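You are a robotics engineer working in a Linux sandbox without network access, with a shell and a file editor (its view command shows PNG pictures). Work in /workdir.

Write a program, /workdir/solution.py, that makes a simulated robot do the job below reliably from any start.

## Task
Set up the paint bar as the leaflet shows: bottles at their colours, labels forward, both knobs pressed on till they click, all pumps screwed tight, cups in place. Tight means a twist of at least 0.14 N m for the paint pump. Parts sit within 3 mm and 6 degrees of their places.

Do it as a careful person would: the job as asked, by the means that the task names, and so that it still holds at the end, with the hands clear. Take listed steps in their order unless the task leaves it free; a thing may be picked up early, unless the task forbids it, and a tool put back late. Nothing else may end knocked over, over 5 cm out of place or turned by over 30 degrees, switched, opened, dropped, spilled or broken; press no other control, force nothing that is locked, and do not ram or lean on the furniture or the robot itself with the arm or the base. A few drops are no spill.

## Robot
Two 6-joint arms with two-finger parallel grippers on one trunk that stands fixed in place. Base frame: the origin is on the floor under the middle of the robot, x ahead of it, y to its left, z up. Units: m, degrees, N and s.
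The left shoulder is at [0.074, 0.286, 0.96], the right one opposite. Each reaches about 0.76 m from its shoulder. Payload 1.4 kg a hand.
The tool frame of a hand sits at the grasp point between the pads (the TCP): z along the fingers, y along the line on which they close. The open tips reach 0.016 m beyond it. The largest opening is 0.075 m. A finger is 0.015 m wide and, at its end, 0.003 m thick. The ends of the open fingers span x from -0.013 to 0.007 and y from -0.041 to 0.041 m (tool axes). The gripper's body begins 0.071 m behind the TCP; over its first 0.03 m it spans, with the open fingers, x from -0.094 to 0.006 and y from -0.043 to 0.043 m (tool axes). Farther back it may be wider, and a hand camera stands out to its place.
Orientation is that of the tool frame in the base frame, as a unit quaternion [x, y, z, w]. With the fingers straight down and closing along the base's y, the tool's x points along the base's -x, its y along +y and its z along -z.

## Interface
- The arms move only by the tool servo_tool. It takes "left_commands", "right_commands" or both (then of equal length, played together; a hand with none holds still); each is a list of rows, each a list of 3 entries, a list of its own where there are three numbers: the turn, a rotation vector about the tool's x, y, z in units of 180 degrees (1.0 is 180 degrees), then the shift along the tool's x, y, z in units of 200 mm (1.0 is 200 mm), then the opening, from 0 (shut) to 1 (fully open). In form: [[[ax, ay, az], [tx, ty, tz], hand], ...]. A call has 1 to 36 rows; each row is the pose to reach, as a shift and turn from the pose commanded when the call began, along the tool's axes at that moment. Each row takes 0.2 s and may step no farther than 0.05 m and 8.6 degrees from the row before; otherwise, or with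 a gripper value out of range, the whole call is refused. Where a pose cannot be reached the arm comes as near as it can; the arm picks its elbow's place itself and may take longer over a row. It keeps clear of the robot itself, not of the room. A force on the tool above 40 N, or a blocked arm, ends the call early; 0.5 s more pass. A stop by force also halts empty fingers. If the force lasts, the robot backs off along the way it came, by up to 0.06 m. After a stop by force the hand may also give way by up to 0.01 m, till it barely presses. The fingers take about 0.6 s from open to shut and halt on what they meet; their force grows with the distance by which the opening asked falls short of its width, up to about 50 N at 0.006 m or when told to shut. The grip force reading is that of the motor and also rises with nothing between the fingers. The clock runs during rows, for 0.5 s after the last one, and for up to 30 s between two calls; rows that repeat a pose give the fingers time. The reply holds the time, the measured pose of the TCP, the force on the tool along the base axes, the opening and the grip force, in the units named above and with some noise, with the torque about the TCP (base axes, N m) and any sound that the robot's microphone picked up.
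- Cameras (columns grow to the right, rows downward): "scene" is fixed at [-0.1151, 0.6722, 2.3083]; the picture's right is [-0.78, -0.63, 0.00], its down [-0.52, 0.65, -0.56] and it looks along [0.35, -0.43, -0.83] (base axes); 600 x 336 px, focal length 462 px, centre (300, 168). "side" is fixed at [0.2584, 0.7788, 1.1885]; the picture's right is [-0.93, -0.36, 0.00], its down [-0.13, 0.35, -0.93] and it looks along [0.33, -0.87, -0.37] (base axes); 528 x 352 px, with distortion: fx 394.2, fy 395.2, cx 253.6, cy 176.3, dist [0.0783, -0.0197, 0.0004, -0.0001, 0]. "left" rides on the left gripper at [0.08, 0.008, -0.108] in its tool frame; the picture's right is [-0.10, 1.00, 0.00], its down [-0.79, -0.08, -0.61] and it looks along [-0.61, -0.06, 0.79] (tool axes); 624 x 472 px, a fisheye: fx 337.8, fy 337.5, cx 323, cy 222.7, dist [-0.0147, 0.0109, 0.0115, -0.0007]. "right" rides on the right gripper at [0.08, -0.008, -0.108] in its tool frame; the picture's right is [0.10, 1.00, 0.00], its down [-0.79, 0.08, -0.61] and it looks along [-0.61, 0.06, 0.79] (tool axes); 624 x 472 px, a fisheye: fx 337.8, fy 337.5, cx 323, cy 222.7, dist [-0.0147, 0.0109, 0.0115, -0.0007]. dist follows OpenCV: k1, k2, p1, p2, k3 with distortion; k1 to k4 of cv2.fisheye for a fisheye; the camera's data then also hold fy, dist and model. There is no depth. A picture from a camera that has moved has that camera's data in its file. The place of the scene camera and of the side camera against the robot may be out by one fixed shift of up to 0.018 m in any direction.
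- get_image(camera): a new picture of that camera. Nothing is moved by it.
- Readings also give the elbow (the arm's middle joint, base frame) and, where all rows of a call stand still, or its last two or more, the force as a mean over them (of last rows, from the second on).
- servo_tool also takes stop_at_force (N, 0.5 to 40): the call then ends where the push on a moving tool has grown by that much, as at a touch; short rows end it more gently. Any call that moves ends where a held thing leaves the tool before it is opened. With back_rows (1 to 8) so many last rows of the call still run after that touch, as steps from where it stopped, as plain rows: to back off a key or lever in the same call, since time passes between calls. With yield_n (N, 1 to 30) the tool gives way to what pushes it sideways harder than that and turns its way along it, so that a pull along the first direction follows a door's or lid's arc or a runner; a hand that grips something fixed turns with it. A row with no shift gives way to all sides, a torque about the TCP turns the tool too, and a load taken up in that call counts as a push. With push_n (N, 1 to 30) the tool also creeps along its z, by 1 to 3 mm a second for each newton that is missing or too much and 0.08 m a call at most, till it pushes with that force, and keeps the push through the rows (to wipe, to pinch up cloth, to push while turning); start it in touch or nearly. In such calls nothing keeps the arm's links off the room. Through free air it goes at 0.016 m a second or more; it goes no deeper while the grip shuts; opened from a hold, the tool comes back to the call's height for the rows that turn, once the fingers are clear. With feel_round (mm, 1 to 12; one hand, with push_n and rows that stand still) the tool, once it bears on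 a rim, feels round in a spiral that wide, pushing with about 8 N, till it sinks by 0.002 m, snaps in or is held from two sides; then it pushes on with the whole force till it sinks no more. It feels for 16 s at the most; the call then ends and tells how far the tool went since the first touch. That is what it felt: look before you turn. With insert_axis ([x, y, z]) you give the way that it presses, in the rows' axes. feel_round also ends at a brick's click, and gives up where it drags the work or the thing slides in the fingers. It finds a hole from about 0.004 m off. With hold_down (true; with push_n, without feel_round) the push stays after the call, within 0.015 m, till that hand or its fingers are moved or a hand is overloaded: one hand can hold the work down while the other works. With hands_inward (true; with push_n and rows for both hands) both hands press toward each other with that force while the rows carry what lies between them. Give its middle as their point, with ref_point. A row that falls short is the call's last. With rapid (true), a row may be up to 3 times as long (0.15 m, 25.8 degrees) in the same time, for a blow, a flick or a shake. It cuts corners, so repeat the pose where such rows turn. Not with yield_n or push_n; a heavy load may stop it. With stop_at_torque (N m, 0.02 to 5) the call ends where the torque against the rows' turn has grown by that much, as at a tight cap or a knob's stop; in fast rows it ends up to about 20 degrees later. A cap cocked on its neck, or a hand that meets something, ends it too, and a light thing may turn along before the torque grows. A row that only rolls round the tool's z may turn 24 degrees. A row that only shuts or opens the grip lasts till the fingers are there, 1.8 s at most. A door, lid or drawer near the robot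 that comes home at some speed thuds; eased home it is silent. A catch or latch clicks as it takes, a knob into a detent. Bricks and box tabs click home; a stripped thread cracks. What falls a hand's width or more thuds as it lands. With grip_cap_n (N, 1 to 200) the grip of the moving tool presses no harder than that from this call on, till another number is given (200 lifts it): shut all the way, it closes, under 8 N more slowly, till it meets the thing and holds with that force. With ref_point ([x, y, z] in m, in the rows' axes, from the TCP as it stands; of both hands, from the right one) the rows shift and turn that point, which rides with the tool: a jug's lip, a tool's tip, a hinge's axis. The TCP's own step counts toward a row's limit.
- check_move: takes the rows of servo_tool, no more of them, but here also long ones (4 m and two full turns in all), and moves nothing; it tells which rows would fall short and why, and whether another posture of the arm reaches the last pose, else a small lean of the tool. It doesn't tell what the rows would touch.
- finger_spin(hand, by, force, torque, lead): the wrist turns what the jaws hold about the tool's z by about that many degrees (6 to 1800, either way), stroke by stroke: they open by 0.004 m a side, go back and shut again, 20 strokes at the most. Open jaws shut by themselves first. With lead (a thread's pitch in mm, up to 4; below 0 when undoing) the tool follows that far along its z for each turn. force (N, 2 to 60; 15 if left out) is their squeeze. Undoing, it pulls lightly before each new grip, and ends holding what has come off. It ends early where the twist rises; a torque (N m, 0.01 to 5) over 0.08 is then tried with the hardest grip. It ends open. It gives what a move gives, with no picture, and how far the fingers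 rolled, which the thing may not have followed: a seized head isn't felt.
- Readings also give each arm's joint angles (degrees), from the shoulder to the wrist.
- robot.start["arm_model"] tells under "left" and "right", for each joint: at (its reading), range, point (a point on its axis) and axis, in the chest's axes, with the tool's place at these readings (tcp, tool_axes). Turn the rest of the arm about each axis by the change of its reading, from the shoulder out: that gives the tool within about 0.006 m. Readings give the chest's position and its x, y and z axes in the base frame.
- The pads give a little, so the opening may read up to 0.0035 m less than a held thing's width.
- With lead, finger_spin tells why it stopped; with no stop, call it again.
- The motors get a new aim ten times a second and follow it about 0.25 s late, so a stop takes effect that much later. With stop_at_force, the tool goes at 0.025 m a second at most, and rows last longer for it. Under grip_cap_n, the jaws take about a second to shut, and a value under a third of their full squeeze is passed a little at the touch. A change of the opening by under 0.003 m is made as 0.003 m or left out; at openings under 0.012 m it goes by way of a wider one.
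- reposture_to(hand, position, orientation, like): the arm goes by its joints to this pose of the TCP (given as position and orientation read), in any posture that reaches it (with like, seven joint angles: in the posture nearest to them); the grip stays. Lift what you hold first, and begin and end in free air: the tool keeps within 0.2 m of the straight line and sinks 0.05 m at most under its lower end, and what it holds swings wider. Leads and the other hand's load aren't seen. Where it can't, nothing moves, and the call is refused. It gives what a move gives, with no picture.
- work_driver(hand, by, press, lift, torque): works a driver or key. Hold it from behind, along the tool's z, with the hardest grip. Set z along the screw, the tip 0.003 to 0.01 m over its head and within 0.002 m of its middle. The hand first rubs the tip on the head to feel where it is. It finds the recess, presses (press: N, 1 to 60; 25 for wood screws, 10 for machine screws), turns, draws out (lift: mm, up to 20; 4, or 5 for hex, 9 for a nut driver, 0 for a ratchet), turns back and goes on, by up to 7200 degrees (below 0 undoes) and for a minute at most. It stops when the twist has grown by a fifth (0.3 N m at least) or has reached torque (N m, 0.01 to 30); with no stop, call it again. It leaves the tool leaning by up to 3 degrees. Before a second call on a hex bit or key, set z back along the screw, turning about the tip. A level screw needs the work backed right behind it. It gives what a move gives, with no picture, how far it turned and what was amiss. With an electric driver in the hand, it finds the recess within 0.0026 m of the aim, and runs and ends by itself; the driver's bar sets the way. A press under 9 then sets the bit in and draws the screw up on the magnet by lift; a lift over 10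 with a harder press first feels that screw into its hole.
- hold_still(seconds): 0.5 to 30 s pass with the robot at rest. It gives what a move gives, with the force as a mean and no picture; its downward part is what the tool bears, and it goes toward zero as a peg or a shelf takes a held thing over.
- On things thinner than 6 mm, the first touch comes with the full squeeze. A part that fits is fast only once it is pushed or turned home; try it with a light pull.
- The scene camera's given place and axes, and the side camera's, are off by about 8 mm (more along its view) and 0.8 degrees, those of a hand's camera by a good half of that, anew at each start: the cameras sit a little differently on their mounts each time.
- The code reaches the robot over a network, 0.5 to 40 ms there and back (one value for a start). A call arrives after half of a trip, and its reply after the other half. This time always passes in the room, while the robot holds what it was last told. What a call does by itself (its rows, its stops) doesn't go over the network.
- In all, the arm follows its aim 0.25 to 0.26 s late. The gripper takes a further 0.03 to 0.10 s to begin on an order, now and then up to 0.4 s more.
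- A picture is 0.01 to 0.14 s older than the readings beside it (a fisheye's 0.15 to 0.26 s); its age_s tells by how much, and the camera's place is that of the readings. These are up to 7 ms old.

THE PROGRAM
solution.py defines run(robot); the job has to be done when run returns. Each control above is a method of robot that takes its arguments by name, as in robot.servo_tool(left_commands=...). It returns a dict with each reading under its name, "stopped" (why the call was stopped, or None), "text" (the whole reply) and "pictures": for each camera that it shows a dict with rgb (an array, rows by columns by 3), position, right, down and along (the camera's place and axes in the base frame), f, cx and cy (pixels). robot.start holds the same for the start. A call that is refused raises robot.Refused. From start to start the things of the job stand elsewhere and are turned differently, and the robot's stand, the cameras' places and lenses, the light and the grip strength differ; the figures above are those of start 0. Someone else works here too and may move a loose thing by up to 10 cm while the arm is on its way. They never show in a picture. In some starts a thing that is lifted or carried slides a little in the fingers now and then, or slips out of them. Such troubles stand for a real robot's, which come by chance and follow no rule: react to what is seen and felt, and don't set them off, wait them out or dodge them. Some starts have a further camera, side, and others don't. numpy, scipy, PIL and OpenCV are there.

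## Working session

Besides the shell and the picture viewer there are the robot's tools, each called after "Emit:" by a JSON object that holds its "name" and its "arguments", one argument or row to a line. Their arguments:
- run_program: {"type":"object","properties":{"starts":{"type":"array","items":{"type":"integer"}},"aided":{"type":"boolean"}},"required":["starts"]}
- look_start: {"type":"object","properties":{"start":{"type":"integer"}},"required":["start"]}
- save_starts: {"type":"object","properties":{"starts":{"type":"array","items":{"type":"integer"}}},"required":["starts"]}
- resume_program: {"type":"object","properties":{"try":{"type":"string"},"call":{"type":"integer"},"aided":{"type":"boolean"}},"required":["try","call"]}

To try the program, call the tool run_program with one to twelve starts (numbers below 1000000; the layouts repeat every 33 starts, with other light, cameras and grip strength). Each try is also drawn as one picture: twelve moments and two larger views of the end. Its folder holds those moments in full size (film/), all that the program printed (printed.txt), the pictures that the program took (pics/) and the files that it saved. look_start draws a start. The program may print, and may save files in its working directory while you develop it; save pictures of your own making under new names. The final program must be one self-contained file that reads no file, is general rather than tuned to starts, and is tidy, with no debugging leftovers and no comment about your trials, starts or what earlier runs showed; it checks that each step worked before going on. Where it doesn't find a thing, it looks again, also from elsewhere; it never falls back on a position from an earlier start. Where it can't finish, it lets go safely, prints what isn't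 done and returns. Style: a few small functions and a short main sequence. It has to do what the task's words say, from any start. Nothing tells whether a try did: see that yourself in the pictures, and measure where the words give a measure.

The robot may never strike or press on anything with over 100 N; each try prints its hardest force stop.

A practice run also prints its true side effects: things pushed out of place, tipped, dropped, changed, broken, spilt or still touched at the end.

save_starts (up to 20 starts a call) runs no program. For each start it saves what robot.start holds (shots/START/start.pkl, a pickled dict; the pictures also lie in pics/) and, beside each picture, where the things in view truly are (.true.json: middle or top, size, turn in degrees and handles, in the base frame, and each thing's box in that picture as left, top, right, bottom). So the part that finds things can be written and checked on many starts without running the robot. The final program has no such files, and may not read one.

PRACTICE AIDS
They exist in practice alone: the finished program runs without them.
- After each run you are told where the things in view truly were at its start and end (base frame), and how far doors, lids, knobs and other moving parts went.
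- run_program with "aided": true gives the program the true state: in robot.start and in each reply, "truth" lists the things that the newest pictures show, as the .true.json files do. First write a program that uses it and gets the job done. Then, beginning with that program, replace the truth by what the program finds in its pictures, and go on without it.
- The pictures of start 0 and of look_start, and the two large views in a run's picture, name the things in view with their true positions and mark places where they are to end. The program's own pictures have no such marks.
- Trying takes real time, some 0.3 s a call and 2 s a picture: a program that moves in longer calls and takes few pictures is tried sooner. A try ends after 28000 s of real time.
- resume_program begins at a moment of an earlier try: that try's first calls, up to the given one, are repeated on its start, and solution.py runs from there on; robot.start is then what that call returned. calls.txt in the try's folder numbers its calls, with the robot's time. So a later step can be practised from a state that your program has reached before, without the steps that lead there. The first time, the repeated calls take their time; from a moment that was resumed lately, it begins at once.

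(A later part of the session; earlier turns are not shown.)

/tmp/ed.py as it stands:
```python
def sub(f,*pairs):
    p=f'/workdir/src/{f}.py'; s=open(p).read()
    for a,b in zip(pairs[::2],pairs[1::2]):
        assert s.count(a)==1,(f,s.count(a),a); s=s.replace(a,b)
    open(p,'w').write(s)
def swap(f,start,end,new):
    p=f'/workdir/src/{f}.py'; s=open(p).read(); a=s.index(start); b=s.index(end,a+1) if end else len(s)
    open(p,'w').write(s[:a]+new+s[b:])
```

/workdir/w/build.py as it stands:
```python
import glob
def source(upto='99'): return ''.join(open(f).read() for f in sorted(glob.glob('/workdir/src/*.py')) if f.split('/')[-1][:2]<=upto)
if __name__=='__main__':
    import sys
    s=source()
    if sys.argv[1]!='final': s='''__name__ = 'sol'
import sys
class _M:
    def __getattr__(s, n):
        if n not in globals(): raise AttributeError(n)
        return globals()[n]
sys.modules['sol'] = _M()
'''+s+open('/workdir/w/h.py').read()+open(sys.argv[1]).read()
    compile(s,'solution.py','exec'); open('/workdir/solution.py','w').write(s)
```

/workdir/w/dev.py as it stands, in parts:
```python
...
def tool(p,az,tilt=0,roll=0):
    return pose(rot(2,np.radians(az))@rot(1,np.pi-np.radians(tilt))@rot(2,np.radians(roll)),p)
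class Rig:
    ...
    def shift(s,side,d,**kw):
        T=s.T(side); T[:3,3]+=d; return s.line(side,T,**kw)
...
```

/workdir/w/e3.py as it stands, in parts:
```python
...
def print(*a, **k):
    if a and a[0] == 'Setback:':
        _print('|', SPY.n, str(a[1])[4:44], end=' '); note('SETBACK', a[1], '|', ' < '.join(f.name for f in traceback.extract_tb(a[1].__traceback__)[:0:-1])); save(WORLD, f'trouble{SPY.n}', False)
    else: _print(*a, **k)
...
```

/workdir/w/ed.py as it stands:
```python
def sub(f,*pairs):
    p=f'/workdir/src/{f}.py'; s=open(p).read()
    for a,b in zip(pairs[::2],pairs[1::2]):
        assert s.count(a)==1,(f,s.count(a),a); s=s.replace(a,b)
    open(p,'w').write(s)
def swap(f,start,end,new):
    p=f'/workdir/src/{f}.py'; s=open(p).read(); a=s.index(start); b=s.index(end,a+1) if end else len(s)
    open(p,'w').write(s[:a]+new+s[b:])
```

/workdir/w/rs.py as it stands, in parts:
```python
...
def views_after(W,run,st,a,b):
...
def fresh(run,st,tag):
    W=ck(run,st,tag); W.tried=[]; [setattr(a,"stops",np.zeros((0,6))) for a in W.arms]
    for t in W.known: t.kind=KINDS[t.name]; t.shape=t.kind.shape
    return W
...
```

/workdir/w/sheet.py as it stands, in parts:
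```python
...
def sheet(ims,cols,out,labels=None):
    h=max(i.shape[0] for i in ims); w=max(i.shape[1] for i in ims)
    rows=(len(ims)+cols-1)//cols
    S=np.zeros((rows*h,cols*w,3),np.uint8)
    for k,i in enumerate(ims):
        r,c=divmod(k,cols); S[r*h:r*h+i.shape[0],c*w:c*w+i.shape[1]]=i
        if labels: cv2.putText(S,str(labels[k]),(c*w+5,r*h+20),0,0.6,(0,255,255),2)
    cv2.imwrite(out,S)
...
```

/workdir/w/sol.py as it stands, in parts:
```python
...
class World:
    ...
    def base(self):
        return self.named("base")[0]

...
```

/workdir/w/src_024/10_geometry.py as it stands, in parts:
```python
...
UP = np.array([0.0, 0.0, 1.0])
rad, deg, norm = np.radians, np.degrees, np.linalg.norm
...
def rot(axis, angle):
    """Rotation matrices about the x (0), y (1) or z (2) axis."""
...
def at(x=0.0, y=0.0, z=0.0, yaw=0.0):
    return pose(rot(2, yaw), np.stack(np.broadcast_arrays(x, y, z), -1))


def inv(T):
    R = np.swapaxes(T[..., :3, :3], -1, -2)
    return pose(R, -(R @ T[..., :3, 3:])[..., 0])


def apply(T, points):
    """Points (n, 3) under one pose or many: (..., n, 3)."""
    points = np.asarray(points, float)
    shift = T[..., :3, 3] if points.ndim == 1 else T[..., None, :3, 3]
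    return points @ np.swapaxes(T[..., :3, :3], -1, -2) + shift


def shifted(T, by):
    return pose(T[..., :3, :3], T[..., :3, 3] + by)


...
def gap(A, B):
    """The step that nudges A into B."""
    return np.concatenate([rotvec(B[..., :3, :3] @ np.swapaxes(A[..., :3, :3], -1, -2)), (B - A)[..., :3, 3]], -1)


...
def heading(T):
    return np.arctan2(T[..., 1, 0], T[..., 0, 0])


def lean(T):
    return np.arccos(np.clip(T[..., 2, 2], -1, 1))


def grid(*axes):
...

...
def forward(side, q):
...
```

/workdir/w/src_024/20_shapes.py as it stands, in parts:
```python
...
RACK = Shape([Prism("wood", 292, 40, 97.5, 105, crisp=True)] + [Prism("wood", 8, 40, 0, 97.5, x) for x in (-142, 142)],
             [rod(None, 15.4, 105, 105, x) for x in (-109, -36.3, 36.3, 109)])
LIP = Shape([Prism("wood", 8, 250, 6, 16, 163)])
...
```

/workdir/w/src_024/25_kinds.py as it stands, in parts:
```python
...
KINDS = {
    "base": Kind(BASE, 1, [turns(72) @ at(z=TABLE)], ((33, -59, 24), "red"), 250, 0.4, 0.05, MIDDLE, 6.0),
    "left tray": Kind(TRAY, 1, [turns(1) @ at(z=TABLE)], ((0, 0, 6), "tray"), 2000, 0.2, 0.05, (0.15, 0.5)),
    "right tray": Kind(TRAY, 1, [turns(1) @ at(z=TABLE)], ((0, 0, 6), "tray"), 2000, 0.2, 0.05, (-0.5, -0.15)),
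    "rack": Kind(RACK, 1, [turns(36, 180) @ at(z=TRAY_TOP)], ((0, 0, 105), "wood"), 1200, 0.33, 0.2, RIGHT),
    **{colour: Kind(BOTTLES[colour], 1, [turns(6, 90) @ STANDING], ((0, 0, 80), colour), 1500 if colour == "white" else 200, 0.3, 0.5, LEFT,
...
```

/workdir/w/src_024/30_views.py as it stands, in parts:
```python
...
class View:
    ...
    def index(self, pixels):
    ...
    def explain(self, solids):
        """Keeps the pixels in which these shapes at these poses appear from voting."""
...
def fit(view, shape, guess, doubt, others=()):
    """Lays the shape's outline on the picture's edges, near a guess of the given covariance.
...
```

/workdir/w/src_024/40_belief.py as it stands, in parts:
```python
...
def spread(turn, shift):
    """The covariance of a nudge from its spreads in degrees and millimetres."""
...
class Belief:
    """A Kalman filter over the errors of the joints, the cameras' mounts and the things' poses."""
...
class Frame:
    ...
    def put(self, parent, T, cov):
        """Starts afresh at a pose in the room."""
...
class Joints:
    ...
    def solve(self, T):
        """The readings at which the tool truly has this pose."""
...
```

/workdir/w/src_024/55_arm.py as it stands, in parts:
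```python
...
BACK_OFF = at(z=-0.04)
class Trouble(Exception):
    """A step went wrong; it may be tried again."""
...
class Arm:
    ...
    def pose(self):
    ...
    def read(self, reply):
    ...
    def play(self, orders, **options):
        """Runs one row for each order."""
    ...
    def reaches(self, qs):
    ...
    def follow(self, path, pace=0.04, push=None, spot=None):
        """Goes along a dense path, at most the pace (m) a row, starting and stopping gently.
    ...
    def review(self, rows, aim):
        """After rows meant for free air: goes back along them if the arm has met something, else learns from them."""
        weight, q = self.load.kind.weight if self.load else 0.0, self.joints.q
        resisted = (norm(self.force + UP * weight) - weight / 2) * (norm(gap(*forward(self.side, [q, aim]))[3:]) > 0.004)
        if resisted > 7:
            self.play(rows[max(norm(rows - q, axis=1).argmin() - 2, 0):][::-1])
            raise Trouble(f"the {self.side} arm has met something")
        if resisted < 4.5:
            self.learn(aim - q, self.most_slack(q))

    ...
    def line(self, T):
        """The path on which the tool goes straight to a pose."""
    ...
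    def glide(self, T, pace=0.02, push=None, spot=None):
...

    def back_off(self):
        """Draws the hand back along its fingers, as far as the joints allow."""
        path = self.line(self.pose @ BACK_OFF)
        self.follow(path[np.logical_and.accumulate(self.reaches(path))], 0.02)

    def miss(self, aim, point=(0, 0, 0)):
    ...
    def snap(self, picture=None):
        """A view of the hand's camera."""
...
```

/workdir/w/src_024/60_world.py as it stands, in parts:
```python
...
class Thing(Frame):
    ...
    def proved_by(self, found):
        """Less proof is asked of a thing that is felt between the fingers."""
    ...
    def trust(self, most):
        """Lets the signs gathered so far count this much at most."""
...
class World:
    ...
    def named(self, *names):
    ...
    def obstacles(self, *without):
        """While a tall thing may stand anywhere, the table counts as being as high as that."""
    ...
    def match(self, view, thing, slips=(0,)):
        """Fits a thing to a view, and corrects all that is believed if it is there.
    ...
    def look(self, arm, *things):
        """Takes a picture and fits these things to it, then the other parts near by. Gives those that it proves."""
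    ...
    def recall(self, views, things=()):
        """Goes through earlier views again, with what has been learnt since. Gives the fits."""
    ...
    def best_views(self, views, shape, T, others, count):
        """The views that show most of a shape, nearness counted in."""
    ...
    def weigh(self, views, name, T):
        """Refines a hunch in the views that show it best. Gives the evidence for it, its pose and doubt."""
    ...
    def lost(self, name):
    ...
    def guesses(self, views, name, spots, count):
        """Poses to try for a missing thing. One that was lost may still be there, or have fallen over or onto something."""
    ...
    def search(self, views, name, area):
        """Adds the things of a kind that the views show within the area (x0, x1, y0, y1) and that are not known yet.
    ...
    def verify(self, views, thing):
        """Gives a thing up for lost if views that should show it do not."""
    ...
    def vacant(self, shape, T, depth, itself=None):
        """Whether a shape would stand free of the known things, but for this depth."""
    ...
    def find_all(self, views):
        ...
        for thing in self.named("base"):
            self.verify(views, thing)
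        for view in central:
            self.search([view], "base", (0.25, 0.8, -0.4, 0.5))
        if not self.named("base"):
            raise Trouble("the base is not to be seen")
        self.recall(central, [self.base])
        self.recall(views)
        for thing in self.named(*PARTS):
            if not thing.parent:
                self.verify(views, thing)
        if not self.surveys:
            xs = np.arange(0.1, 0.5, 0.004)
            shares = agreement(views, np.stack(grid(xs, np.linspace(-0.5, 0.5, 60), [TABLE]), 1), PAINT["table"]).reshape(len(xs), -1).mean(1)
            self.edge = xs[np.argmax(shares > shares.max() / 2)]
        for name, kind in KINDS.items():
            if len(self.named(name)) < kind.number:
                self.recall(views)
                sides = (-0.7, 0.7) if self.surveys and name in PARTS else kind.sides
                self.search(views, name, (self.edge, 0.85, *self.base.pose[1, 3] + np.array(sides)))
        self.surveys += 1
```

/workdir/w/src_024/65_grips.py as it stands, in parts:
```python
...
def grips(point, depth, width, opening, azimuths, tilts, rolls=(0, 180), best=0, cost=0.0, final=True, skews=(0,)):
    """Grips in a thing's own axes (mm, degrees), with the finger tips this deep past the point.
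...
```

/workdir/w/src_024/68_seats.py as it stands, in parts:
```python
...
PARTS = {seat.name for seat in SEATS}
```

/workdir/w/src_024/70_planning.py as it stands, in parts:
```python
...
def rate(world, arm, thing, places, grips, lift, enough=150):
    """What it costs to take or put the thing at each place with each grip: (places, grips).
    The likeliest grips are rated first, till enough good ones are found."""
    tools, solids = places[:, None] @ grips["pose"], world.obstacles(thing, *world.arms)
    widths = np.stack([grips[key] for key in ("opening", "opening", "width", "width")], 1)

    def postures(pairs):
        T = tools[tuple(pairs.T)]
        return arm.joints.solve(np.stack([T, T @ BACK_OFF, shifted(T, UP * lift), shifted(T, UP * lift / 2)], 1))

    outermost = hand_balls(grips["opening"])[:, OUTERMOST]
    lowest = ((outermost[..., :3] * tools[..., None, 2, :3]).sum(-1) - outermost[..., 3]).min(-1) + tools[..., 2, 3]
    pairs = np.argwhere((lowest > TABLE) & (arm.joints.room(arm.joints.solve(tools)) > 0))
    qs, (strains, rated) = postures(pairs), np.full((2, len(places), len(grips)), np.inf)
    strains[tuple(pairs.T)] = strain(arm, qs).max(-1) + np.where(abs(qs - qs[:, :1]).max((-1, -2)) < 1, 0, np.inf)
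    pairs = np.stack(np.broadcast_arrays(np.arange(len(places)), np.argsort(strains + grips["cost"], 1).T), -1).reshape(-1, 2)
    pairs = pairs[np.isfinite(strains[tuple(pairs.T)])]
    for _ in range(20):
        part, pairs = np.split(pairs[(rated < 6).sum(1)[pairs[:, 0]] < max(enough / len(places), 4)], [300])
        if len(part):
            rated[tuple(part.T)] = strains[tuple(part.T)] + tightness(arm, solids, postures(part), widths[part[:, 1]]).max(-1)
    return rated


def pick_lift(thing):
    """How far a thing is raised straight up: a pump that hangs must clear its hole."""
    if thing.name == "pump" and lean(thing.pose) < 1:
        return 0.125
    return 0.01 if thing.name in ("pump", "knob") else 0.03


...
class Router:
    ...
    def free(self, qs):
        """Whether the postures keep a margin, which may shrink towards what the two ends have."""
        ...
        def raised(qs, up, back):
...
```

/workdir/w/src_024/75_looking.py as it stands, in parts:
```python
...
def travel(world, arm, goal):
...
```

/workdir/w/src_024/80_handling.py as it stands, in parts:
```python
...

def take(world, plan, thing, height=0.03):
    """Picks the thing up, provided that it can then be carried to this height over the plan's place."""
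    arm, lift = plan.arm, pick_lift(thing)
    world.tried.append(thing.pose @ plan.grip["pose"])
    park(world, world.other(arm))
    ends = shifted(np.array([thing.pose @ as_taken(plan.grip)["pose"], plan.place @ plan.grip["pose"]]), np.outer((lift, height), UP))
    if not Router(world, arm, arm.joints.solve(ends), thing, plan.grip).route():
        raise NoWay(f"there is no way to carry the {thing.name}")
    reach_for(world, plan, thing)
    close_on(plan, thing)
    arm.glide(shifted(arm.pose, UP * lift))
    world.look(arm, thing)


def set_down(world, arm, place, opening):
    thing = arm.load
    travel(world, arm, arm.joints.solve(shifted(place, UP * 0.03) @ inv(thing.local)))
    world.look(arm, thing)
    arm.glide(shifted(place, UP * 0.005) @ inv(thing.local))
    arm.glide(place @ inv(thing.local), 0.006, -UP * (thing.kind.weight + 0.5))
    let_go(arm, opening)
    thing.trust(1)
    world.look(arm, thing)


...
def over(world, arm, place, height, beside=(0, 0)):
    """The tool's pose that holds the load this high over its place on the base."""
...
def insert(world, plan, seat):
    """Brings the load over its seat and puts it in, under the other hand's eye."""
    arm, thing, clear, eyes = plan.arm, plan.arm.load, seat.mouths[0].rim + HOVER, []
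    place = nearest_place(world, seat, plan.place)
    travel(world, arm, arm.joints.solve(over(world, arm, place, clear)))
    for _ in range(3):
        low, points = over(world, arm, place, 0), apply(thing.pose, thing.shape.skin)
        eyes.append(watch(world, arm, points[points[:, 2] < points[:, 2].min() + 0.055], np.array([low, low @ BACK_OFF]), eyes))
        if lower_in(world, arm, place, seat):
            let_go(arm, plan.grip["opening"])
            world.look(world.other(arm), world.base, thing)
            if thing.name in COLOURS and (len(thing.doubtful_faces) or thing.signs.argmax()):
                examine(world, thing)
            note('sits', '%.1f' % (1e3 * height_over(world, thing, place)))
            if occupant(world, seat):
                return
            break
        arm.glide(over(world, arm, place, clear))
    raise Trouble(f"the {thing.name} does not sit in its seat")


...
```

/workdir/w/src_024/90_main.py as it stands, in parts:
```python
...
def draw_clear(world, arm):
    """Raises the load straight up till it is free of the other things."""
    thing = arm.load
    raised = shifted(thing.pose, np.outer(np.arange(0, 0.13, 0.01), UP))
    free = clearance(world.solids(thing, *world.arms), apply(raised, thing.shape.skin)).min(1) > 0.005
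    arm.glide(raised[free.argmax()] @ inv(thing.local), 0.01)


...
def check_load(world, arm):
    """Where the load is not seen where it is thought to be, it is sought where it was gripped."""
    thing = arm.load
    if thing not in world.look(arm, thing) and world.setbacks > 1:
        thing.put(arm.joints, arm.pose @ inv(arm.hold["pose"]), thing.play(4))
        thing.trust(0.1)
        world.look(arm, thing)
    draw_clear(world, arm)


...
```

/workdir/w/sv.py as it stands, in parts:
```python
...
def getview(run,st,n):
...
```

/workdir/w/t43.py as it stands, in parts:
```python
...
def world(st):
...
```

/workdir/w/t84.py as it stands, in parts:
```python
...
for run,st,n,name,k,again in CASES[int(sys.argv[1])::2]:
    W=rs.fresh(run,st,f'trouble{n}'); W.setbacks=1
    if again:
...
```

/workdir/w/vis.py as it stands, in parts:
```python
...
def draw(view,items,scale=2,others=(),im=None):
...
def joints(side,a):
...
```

```bash
cd /workdir/w; cat > p1.py <<'E'
from ed import *
sub('70_planning.py','''    """What it costs to take or put the thing at each place with each grip: (places, grips).
    The likeliest grips are rated first, till enough good ones are found."""
    tools, solids = places[:, None] @ grips["pose"], world.obstacles(thing, *world.arms)
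''','''    """What it costs to take or put the thing at each place with each grip: (places, grips). The lift is a height or a shift.
    The likeliest grips are rated first, till enough good ones are found."""
    tools, solids, lift = places[:, None] @ grips["pose"], world.obstacles(thing, *world.arms), lift if np.ndim(lift) else UP * lift
''','shifted(T, UP * lift), shifted(T, UP * lift / 2)','shifted(T, lift), shifted(T, lift / 2)',
'''    """How far a thing is raised straight up: a pump that hangs must clear its hole."""
    if thing.name == "pump" and lean(thing.pose) < 1:
        return 0.125
    return 0.01 if thing.name in ("pump", "knob") else 0.03
''','''    """The shift by which a thing is first raised: a pump that hangs or leans is drawn out along its tube."""
    if thing.name == "pump" and lean(thing.pose) < 1:
        return 0.125 * thing.pose[:3, 2]
    return UP * (0.01 if thing.name in ("pump", "knob") else 0.03)
''')
sub('80_handling.py','np.outer((lift, height), UP))','np.array([lift, UP * height]))',
'''    arm.glide(shifted(arm.pose, UP * lift))
    world.look(arm, thing)
''','''    arm.glide(shifted(arm.pose, lift))
    look_at_load(world, arm)
''',
'''def take(world, plan, thing, height=0.03):''','''def look_at_load(world, arm):
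    """Tells whether the load is seen in the fingers. It may have swung round the line on which they close."""
    thing = arm.load
    if thing in world.look(arm, thing):
        return True
    view, others = world.snap(arm), world.solids(thing, *world.arms)
    swings = arm.pose @ at(z=0.008) @ pose(rot(1, rad(np.arange(-90, 91, 10)))) @ at(z=-0.008) @ thing.local
    fits = [fit(view, thing.shape, T, thing.play(4), view.screens + others) for T in swings]
    best = max(fits, key=lambda each: (each.support - 0.6 * thing.kind.proof) * np.sqrt(each.count))
    if thing.missed and thing.proved_by(best):
        thing.put(arm.joints, best.pose, thing.play(4))
    return thing in world.look(arm, thing)


def take(world, plan, thing, height=0.03):''',
'''    travel(world, arm, arm.joints.solve(shifted(place, UP * 0.03) @ inv(thing.local)))
    world.look(arm, thing)
''','''    travel(world, arm, arm.joints.solve(shifted(place, UP * 0.03) @ inv(thing.local)))
    world.look(arm, thing)
''',
'''    travel(world, arm, arm.joints.solve(over(world, arm, place, clear)))
    for _ in range(3):''','''    travel(world, arm, arm.joints.solve(over(world, arm, place, clear)))
    if not any(world.base in (each, each.parent) for each in world.look(arm, world.base, thing)) and world.base.missed:
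        raise Trouble("the base is not where it was")
    for _ in range(3):''')
sub('55_arm.py','''        resisted = (norm(self.force + UP * weight) - weight / 2) * (norm(gap(*forward(self.side, [q, aim]))[3:]) > 0.004)
        if resisted > 7:''','''        short = norm(gap(*forward(self.side, [q, aim]))[3:])
        resisted = (norm(self.force + UP * weight) - weight / 2) * (short > 0.004)
        if resisted > (3.8 if short > 0.018 else 7):''',
'''    def back_off(self):
        """Draws the hand back along its fingers, as far as the joints allow."""
        path = self.line(self.pose @ BACK_OFF)
        self.follow(path[np.logical_and.accumulate(self.reaches(path))], 0.02)
''','''    def glide_towards(self, T, pace=0.02):
        """Goes as far as the joints allow."""
        path = self.line(T)
        self.follow(path[np.logical_and.accumulate(self.reaches(path))], pace)

    def back_off(self):
        self.glide_towards(self.pose @ BACK_OFF)
''')
sub('90_main.py','arm.glide(raised[free.argmax()] @ inv(thing.local), 0.01)','arm.glide_towards(raised[free.argmax()] @ inv(thing.local), 0.01)',
'''    if thing not in world.look(arm, thing) and world.setbacks > 1:''','''    if not look_at_load(world, arm) and world.setbacks > 1:''',
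'''        thing.trust(0.1)
        world.look(arm, thing)
''','''        thing.trust(0.1)
        look_at_load(world, arm)
''')
sub('60_world.py','''        for thing in self.named(*PARTS):
            if not thing.parent:''','''        for thing in self.named(*PARTS, "rack"):
            if not thing.parent:''')
E
python p1.py; cat > t88.py <<'E'
from sv import *
import glob,re
def sweep(run,st,n,name):
    v=getview(run,st,n); k=KINDS[name]; T0=min((T for nm,T in v.things if nm==name),key=lambda T:norm(apply(T,k.shape.centre)-v.tool[:3,3]))
    th=Thing(Belief(),name,T0,spread(1,1)); th.parent=None
    half,axes=k.shape.half,np.kron(np.eye(2),T0[:3,:3]); play=axes@spread(4*np.minimum(0.04/np.sqrt(half@half-half**2),1),4)@axes.T
    others=[(KINDS[nm].shape,T) for nm,T in v.things if T is not T0]
    A=np.arange(-90,91,10); S=v.tool@at(z=0.008)@pose(rot(1,rad(A)))@at(z=-0.008)@inv(v.tool)@T0
    F=[fit(v,k.shape,T,play,v.screens+others) for T in S]; sc=[(f.support-0.6*k.proof)*np.sqrt(f.count) for f in F]; b=int(np.argmax(sc)); f=F[b]
    print(run,st,n,name,'best',A[b],'%.2f/%d'%(f.support,f.count),'turn',deg(gap(T0,f.pose)[:3]@v.tool[:3,:3]).round(),'shift',(1e3*gap(T0,f.pose)[3:]).round(),'at0 %.2f/%d'%(F[9].support,F[9].count),'proved',f.support>0.8*k.proof+0.5/np.sqrt(f.count))
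for n in (742,751,1324,1335,1339,1373): 
    try: sweep(24,7,n,'pump')
    except FileNotFoundError: pass
for f in sorted(glob.glob('/workdir/runs/02[2-4]_start*/log.txt')):
    L=open(f,errors='ignore').read().split('\n'); run,st=re.findall(r'\d+',f)
    for i,l in enumerate(L):
        if l.startswith('#  width') and (m:=re.match(r'#  look (\d+) . (\w+) ([\d.]+)/(\d+)!',L[i-1])):
            name=next(n for n in KINDS if n.startswith(m[2]))
            if int(m[4])>25 and float(m[3])<0.6*KINDS[name].proof: print('  ',m[3],m[4],l[8:130]); sweep(run,st,m[1],name)
E
python t88.py
```

```text
24 7 742 pump best -20 0.32/111 turn [  2. -23.  -1.] shift [ 1. -1.  1.] at0 0.16/101 proved True
24 7 751 pump best -30 0.39/109 turn [  2. -29.  -1.] shift [1. 0. 1.] at0 0.16/103 proved True
24 7 1324 pump best 0 0.33/93 turn [ 0.  0. -0.] shift [ 0. -0.  1.] at0 0.33/93 proved True
24 7 1335 pump best -40 0.38/104 turn [ -0. -38.   0.] shift [ 1. -0.  1.] at0 0.15/97 proved True
24 7 1339 pump best -40 0.38/104 turn [ -0. -38.   0.] shift [ 1. -0.  1.] at0 0.17/96 proved True
24 7 1373 pump best -40 0.38/104 turn [ -0. -38.   0.] shift [ 1. -0.  1.] at0 0.18/96 proved True
   0.13 115  31.4 rail true [-206.   98.   38.] yaw 97 tilt 15 z [0.762, 0.795] | mine [-209.1   99.2   34.6] yaw -83.7 tilt 1.3
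023 38 1204 rail best -20 0.48/120 turn [  0. -16.   0.] shift [ 0. -5.  5.] at0 0.17/122 proved True
   0.16 144  31.2 rail true [-207.1   54.6   42. ] yaw 80 tilt 18 z [0.766, 0.797] | mine [-216.7   54.4   43.6] yaw 80.4 tilt 0.2
023 53 919 rail best -20 0.56/142 turn [ -0. -18.   0.] shift [-1. -9. -2.] at0 0.17/148 proved True
   0.13 102  31.7 pump true [376. 206. 167.] yaw 18 tilt 10 z [0.833, 0.981] | mine [383.7 192.5 172.7] yaw -61.9 tilt 20.5
024 7 742 pump best -20 0.32/111 turn [  2. -23.  -1.] shift [ 1. -1.  1.] at0 0.16/101 proved TrueTraceback (most recent call last):
  File "/workdir/w/p1.py", line 2, in <module>
    sub('70_planning.py','''    """What it costs to take or put the thing at each place with each grip: (places, grips).
    ~~~^^^^^^^^^^^^^^^^^^^^^^^^^^^^^^^^^^^^^^^^^^^^^^^^^^^^^^^^^^^^^^^^^^^^^^^^^^^^^^^^^^^^^^^^^^^^^^^^^^^^^^^^^^^^^^^^^
        The likeliest grips are rated first, till enough good ones are found."""
        ^^^^^^^^^^^^^^^^^^^^^^^^^^^^^^^^^^^^^^^^^^^^^^^^^^^^^^^^^^^^^^^^^^^^^^^^
    ...<12 lines>...
        return UP * (0.01 if thing.name in ("pump", "knob") else 0.03)
        ^^^^^^^^^^^^^^^^^^^^^^^^^^^^^^^^^^^^^^^^^^^^^^^^^^^^^^^^^^^^^^
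    ''')
    ^^^^
  File "/workdir/w/ed.py", line 2, in sub
    p=f'/workdir/src/{f}.py'; s=open(p).read()
                                ~~~~^^^
FileNotFoundError: [Errno 2] No such file or directory: '/workdir/src/70_planning.py.py'
```

```bash
cd /workdir/w; sed -i "s/\.py','/','/; s/\.py','''/','''/" p1.py; python - <<'E'
s=open('p1.py').read()
a=s.index("'''def look_at_load(world, arm):"); b=s.index("def take(world, plan, thing, height=0.03):''',",a)
s=s[:a]+"""'''def look_at_load(world, arm, *things):
    \"\"\"Looks at the load and at these things, and gives those that are proved.
    A load that is missed may have swung round the line on which the fingers close.\"\"\"
    load, proved = arm.load, world.look(arm, *things, arm.load)
    if not load.missed:
        return proved
    view, others = world.snap(arm), world.solids(load, *world.arms)
    swings = arm.pose @ at(z=0.008) @ pose(rot(1, rad(np.arange(-90, 91, 10)))) @ at(z=-0.008) @ load.local
    fits = [fit(view, load.shape, T, load.play(4), view.screens + others) for T in swings]
    best = max(fits, key=lambda each: (each.support - 0.6 * load.kind.proof) * np.sqrt(each.count))
    if load.proved_by(best):
        load.put(arm.joints, best.pose, load.play(4))
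    return world.look(arm, *things, load)


"""+s[b:]
s=s.replace("""    world.look(arm, thing)
''','''    travel(world, arm, arm.joints.solve(shifted(place, UP * 0.03) @ inv(thing.local)))
    world.look(arm, thing)
""","""    world.look(arm, thing)
''','''    travel(world, arm, arm.joints.solve(shifted(place, UP * 0.03) @ inv(thing.local)))
    look_at_load(world, arm)
""").replace("world.look(arm, world.base, thing)) and","look_at_load(world, arm, world.base)) and").replace("if not look_at_load(world, arm) and","if thing not in look_at_load(world, arm) and")
open('p1.py','w').write(s)
E
python p1.py; diff -r src_024 ../src | grep -c '^[<>]'; cat > t89.py <<'E'
from rs import *
import re,sys
# does a survey keep / re-find the rack?
for f in sorted(glob.glob('/workdir/runs/024_start*/log.txt'))[int(sys.argv[1])::2]:
    run,st=re.findall(r'\d+',f); L=open(f,errors='ignore').read(); T=re.findall(r'\[trouble(\d+)\]',L)
    for n in T[:5] if st!='7' else ['439','833','1082']:
        m=re.search(r'(\d+) t=[^\n]*\n(?:\d+ pic[^\n]*\n|#  look[^\n]*\n)*#  missing',L[L.index(f'[trouble{n}]'):])
        if not m: continue
        W=fresh(run,st,f'trouble{n}')
        if any(a.load for a in W.arms) and st!='7':
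            for a in W.arms:
                if a.load: a.load.put(None,a.load.pose,a.load.play(2)); a.load.lost=True; a.load=None
        V=views_after(W,run,st,int(n)+6,int(m[1])+2)
        if len(V)<8: continue
        W.recall(V); W.recall(V[3:12:2],[W.base]); W.recall(V); rack=W.named('rack')[0]; T0=rack.pose
        F=W.recall(W.best_views(V,rack.shape,rack.pose,W.solids(rack,*W.arms),4),[rack]); W.verify(V,rack); out=''
        if rack.lost:
            W.search(V,'rack',(W.edge,0.85,*W.base.pose[1,3]+np.array(KINDS['rack'].sides))); out='REFOUND' if not rack.lost else 'LOST'
        print(st,n,len(V),' '.join('%.2f/%d'%(f.support,f.count) for f in F),out,(1e3*gap(T0,rack.pose)[3:]).round(),deg(gap(T0,rack.pose)[2]).round(),flush=True)
E
(python t89.py 0 > o0.txt 2>&1 &); timeout 550 python t89.py 1 > o1.txt 2>&1; sleep 20; cat o0.txt o1.txt
```

```text
59
7 439 10 0.70/70 0.69/175 0.71/48 0.60/34  [ 1. -0.  0.] 0.0
7 833 10 0.24/120 0.17/78 0.18/61 0.16/77 LOST [0. 0. 0.] 0.0
72 234 12 0.67/130 0.68/89  [-0. -0. -0.] -0.0
72 954 10 0.64/75 0.25/48 0.35/48 0.46/44  [-1.  2.  0.] 0.0
72 1556 20 0.68/165 0.60/164 0.61/172 0.67/127  [0. 0. 0.] 0.0
72 1667 26 0.66/164 0.60/108 0.64/86 0.57/59  [0. 0. 0.] 0.0
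84 63 11 0.59/132 0.53/134 0.57/93 0.64/169  [ 1. -0.  0.] 0.0
84 171 21 0.56/148 0.70/60 0.56/143 0.56/142  [0. 0. 0.] 0.0
84 457 15 0.68/134 0.57/100 0.59/99 0.69/160  [ 0. -0.  0.] 0.0
84 584 11 0.37/141 0.39/138 0.40/114 0.51/86  [-0. -0.  1.] -0.0
84 748 10 0.61/41 0.43/49 0.60/70 0.48/56  [-0. -1.  1.] -0.0
87 178 12 0.71/135 0.72/141 0.69/124  [ 0. -0. -0.] -0.0
87 348 11 0.45/56 0.50/60 0.53/50 0.66/106  [1. 0. 0.] 0.0
87 1432 10 0.78/36 0.85/33  [ 1.  0. -0.] 0.0
92 170 11 0.70/179 0.56/131 0.47/172  [-0. -0. -0.] -0.0
92 1545 24 0.58/171 0.56/85 0.70/155 0.65/156  [ 1.  5. -0.] -1.0
92 1747 22 0.63/165 0.57/114 0.69/63 0.42/45  [-0.  6. -0.] -1.0
71 329 11 0.63/153 0.66/110 0.64/163  [-0. -0. -0.] -0.0
71 496 10 0.63/91 0.67/62 0.69/52 0.58/15  [-0. -0.  0.] 0.0
71 739 10 0.50/189 0.53/193 0.55/98 0.57/123  [ 2. -1.  0.] -0.0
82 181 11 0.68/132 0.63/163 0.59/143 0.58/141  [-0. -0. -0.] -0.0
82 1370 9 0.70/37 0.44/40 0.62/8 0.59/30  [-1. -0.  1.] -0.0
82 1454 14 0.64/152 0.69/48 0.62/164 0.63/99  [0. 0. 0.] -0.0
82 1802 13 0.63/165 0.61/146 0.60/139 0.58/94  [0. 0. 0.] -0.0
86 223 11 0.59/160 0.63/102  [-0. -0.  0.] -0.0
86 395 11 0.59/77 0.43/105 0.43/70 0.32/47  [-0. -0.  0.] -0.0
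86 1267 8 0.65/80 0.65/80 0.63/80 0.64/80  [-2.  0.  0.] 0.0
90 66 11 0.61/145 0.58/149 0.62/140 0.63/154  [ 0. -0.  0.] 0.0
90 241 13 0.58/101 0.72/41 0.59/161 0.65/123  [ 0. -0. -0.] 0.0
90 454 10 0.46/58 0.47/60 0.47/53 0.44/125  [ 1. -1.  1.] -0.0
90 703 10 0.36/123 0.29/33 0.51/12 0.45/40  [-1.  0.  1.] -0.0
97 298 12 0.57/67 0.53/67 0.52/70 0.60/48  [ 0. -1.  0.] 0.0
97 480 11 0.80/29 0.53/40 0.51/41 0.53/42  [-1. -0.  0.] -0.0
97 1573 10 0.78/38 0.79/48 0.49/36 0.50/37  [-0.  0.  0.] 0.0
```

```bash
cd /workdir/w; cat > t90.py <<'E'
from rs import *
W=fresh(24,7,'trouble833'); V=views_after(W,24,7,833,890); print([v.n for v in V])
W.recall(V); W.recall(V[3:12:2],[W.base]); W.recall(V); rack=W.named('rack')[0]; T0=rack.pose; print(T0[:3,3],deg(heading(T0))); rack.lost=True
spots=np.stack(grid(np.arange(W.edge,0.85,0.005),np.arange(*W.base.pose[1,3]+np.array(KINDS['rack'].sides),0.005)),1)
for v in V: v.explain([(LIP if "tray" in each.name else each.shape, each.pose) for each in W.things if each is not W.base])
G=W.guesses(V,'rack',spots,5); best=None
for T in G:
    e,T2,_=W.weigh(V,'rack',T); print(T[:3,3].round(3),round(deg(heading(T))),W.vacant(RACK,T,0.008),'%.1f'%e,T2[:3,3].round(3),round(deg(heading(T2))),W.vacant(RACK,T2,0.004))
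    if best is None or e>best[0]: best=e,T2
B=W.best_views(V,RACK,best[1],[],2)
sheet([draw(v,[(RACK,best[1],(0,255,0))],1.1,[(RACK,best[1])]) for v in B],2,'/workdir/w/a.png',[str(v.n) for v in B])
E
python t90.py
```

```text
[835, 837, 839, 844, 848, 851, 854, 857, 861, 867, 872, 876, 879]
[ 0.44 -0.15  0.75] -1.5005986095694381
[ 0.44 -0.15  0.75] -2 True -1.6 [ 0.44 -0.15  0.75] -2 True
[0.38 0.12 0.75] 102 True -2.6 [0.38 0.12 0.75] 102 False
[0.39 0.11 0.75] 92 True -0.8 [0.38 0.09 0.75] 90 True
[ 0.34 -0.13  0.75] 60 True -2.4 [ 0.34 -0.13  0.75] 60 True
[ 0.34 -0.11  0.75] 56 True -0.8 [ 0.33 -0.13  0.75] 57 True
[0.4  0.13 0.75] 99 True -4.2 [0.4  0.13 0.75] 99 False
```

View /workdir/w/a.png

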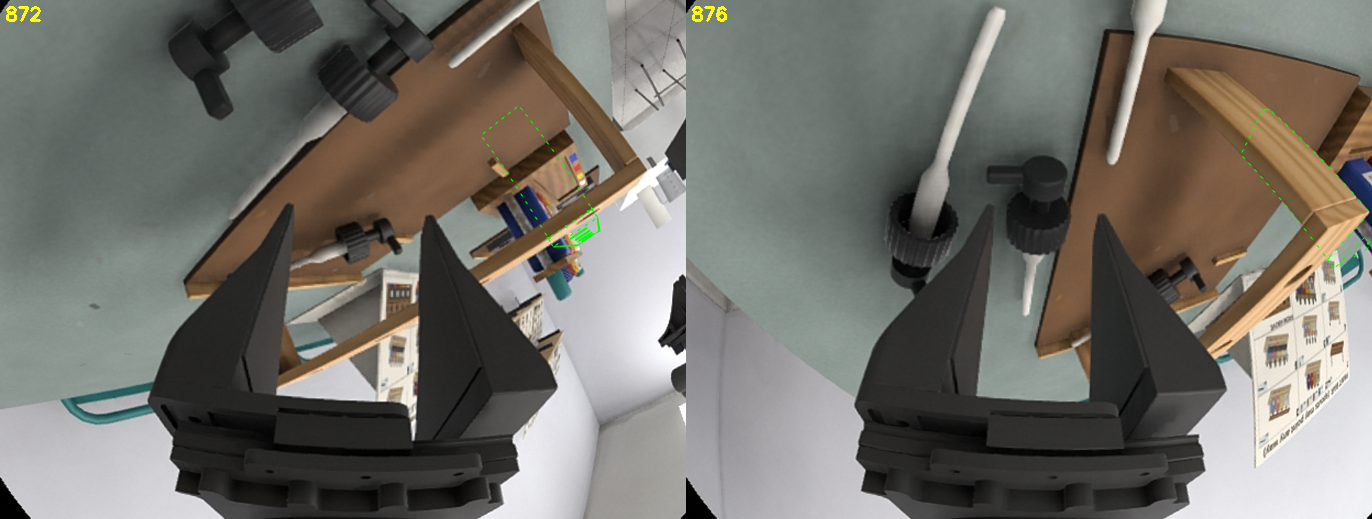

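```bash
cd /workdir/w; python - <<'E'
from ed import *
sub('60_world','''                self.search(views, name, (self.edge, 0.85, *self.base.pose[1, 3] + np.array(sides)))
''','''                self.search(views, name, (self.edge, 0.85, *self.base.pose[1, 3] + np.array(sides)))
        for rack in self.lost("rack"):  # Its last place is still best kept clear of.
            rack.lost = False
''')
E
cat dry.py | head -40; timeout 500 python dry.py 024:7:survey 2>&1 | tail -30 | cut -c1-150
```

```text
# kinematic dry run, no pictures
from t12 import *
import vis
class Dry:
    Refused=KeyboardInterrupt
    def __init__(s,W): s.W=W; s.t=0; s.n=0; s.st={a.side:[forward(a.side,a.joints.q),a.width] for a in W.arms}; s.width=None; s.twist=0
    def reply(s):
        r={'stopped':None}
        for k,(T,w) in s.st.items(): r.update({k+'_position':T[:3,3],k+'_orientation':Rotation.from_matrix(T[:3,:3]).as_quat(),k+'_width':w,k+'_contact_force':[0,0,0],k+'_ft_torque':[0,0,s.twist],k+'_grasp_force':0,'heard':'snap'})
        return r
    def servo_tool(s,**k):
        for side in SIDES:
            if rows:=k.get(side+'_commands'):
                assert len(rows)<=36; P=np.array([np.eye(4)]+[pose(Rotation.from_rotvec(np.pi*np.array(r[0])).as_matrix(),0.2*np.array(r[1])) for r in rows]); g=gap(P[:-1],P[1:])
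                assert norm(g[:,:3],axis=1).max()<rad(8.6) and norm(g[:,3:],axis=1).max()<0.05,(deg(norm(g[:,:3],axis=1).max()),norm(g[:,3:],axis=1).max())
                s.st[side]=[s.st[side][0]@P[-1],rows[-1][2]*WIDEST or s.width]; s.t+=0.5+0.2*len(rows); s.n+=1
        return s.reply()
vis.STIFFNESS=vis.STIFFNESS*1e3; vis.SLACK=vis.SLACK*1e-3; vis.SLACK_GAIN=vis.SLACK_GAIN*0; vis.true_of=lambda *a:0; vis.note=lambda *a:0
HOOK=[]
def dry(st):
    W=get(st)[0] if isinstance(st,int) else ck(*st); R=Dry(W)
    W.setbacks=0; W.tried=[]
    for a in W.arms: a.stops=np.zeros((0,6)); a.heard=[]; a.robot=R; a.order,a.slack,a.trim=a.joints.q,np.zeros(6),np.zeros(6)
    for t in W.things: t.kind=KINDS[t.name]; t.shape=t.kind.shape; t.missed=False; t.fast=False
    def look(arm,*things):
        R.t+=0.7
        for t in things:
            if t.name in FACES: t.signs=np.eye(len(t.signs))[0]*2
        return list(things)
    W.look=look; return W,R
_reach=reach_for
def reach_for(world,plan,thing):
    plan.arm.robot.width=plan.grip['width']; OUT.append('%s:%s%.1f/t%d/w%d'%(thing.name[:2],plan.arm.side[0],plan.cost,deg(np.arccos(-(thing.pose@plan.grip['pose'])[2,2])),1e3*plan.grip['width'])); _reach(world,plan,thing)
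vis.reach_for=reach_for; OUT=[]
_turn=turn_once
def turn_once(world,pump):
    z=pump.local[2,3]; _turn(world,pump); OUT[-1]='(%s%d)'%(OUT[-1][3],round((z-pump.local[2,3])/PITCH*360)); pump.fast=pump.local[2,3]<0.1447-0.0058
vis.turn_once=turn_once
if __name__=='__main__':
    for st in sys.argv[1:]:
024:7:survey ba:l1.4/t0/w16 wh:l2.4/t60/w22 wh:l1.5/t29/w22 ye:l1.4/t30/w22 re:l1.7/t44/w22 bl:l3.9/t30/w22 pl:l3.4/t9/w42 kn:r3.0/t2/w18 kn:l3.5/t20/
```

```bash
cd /workdir; rm -rf runs/01[0-7]_*/pics runs/01[0-7]_*/v_*.pkl 2>/dev/null; cp -r src w/src_025; python w/build.py w/e3.py; df -h . | tail -1
```

```text
/dev/vda        252G   26G   56G  32% /
```

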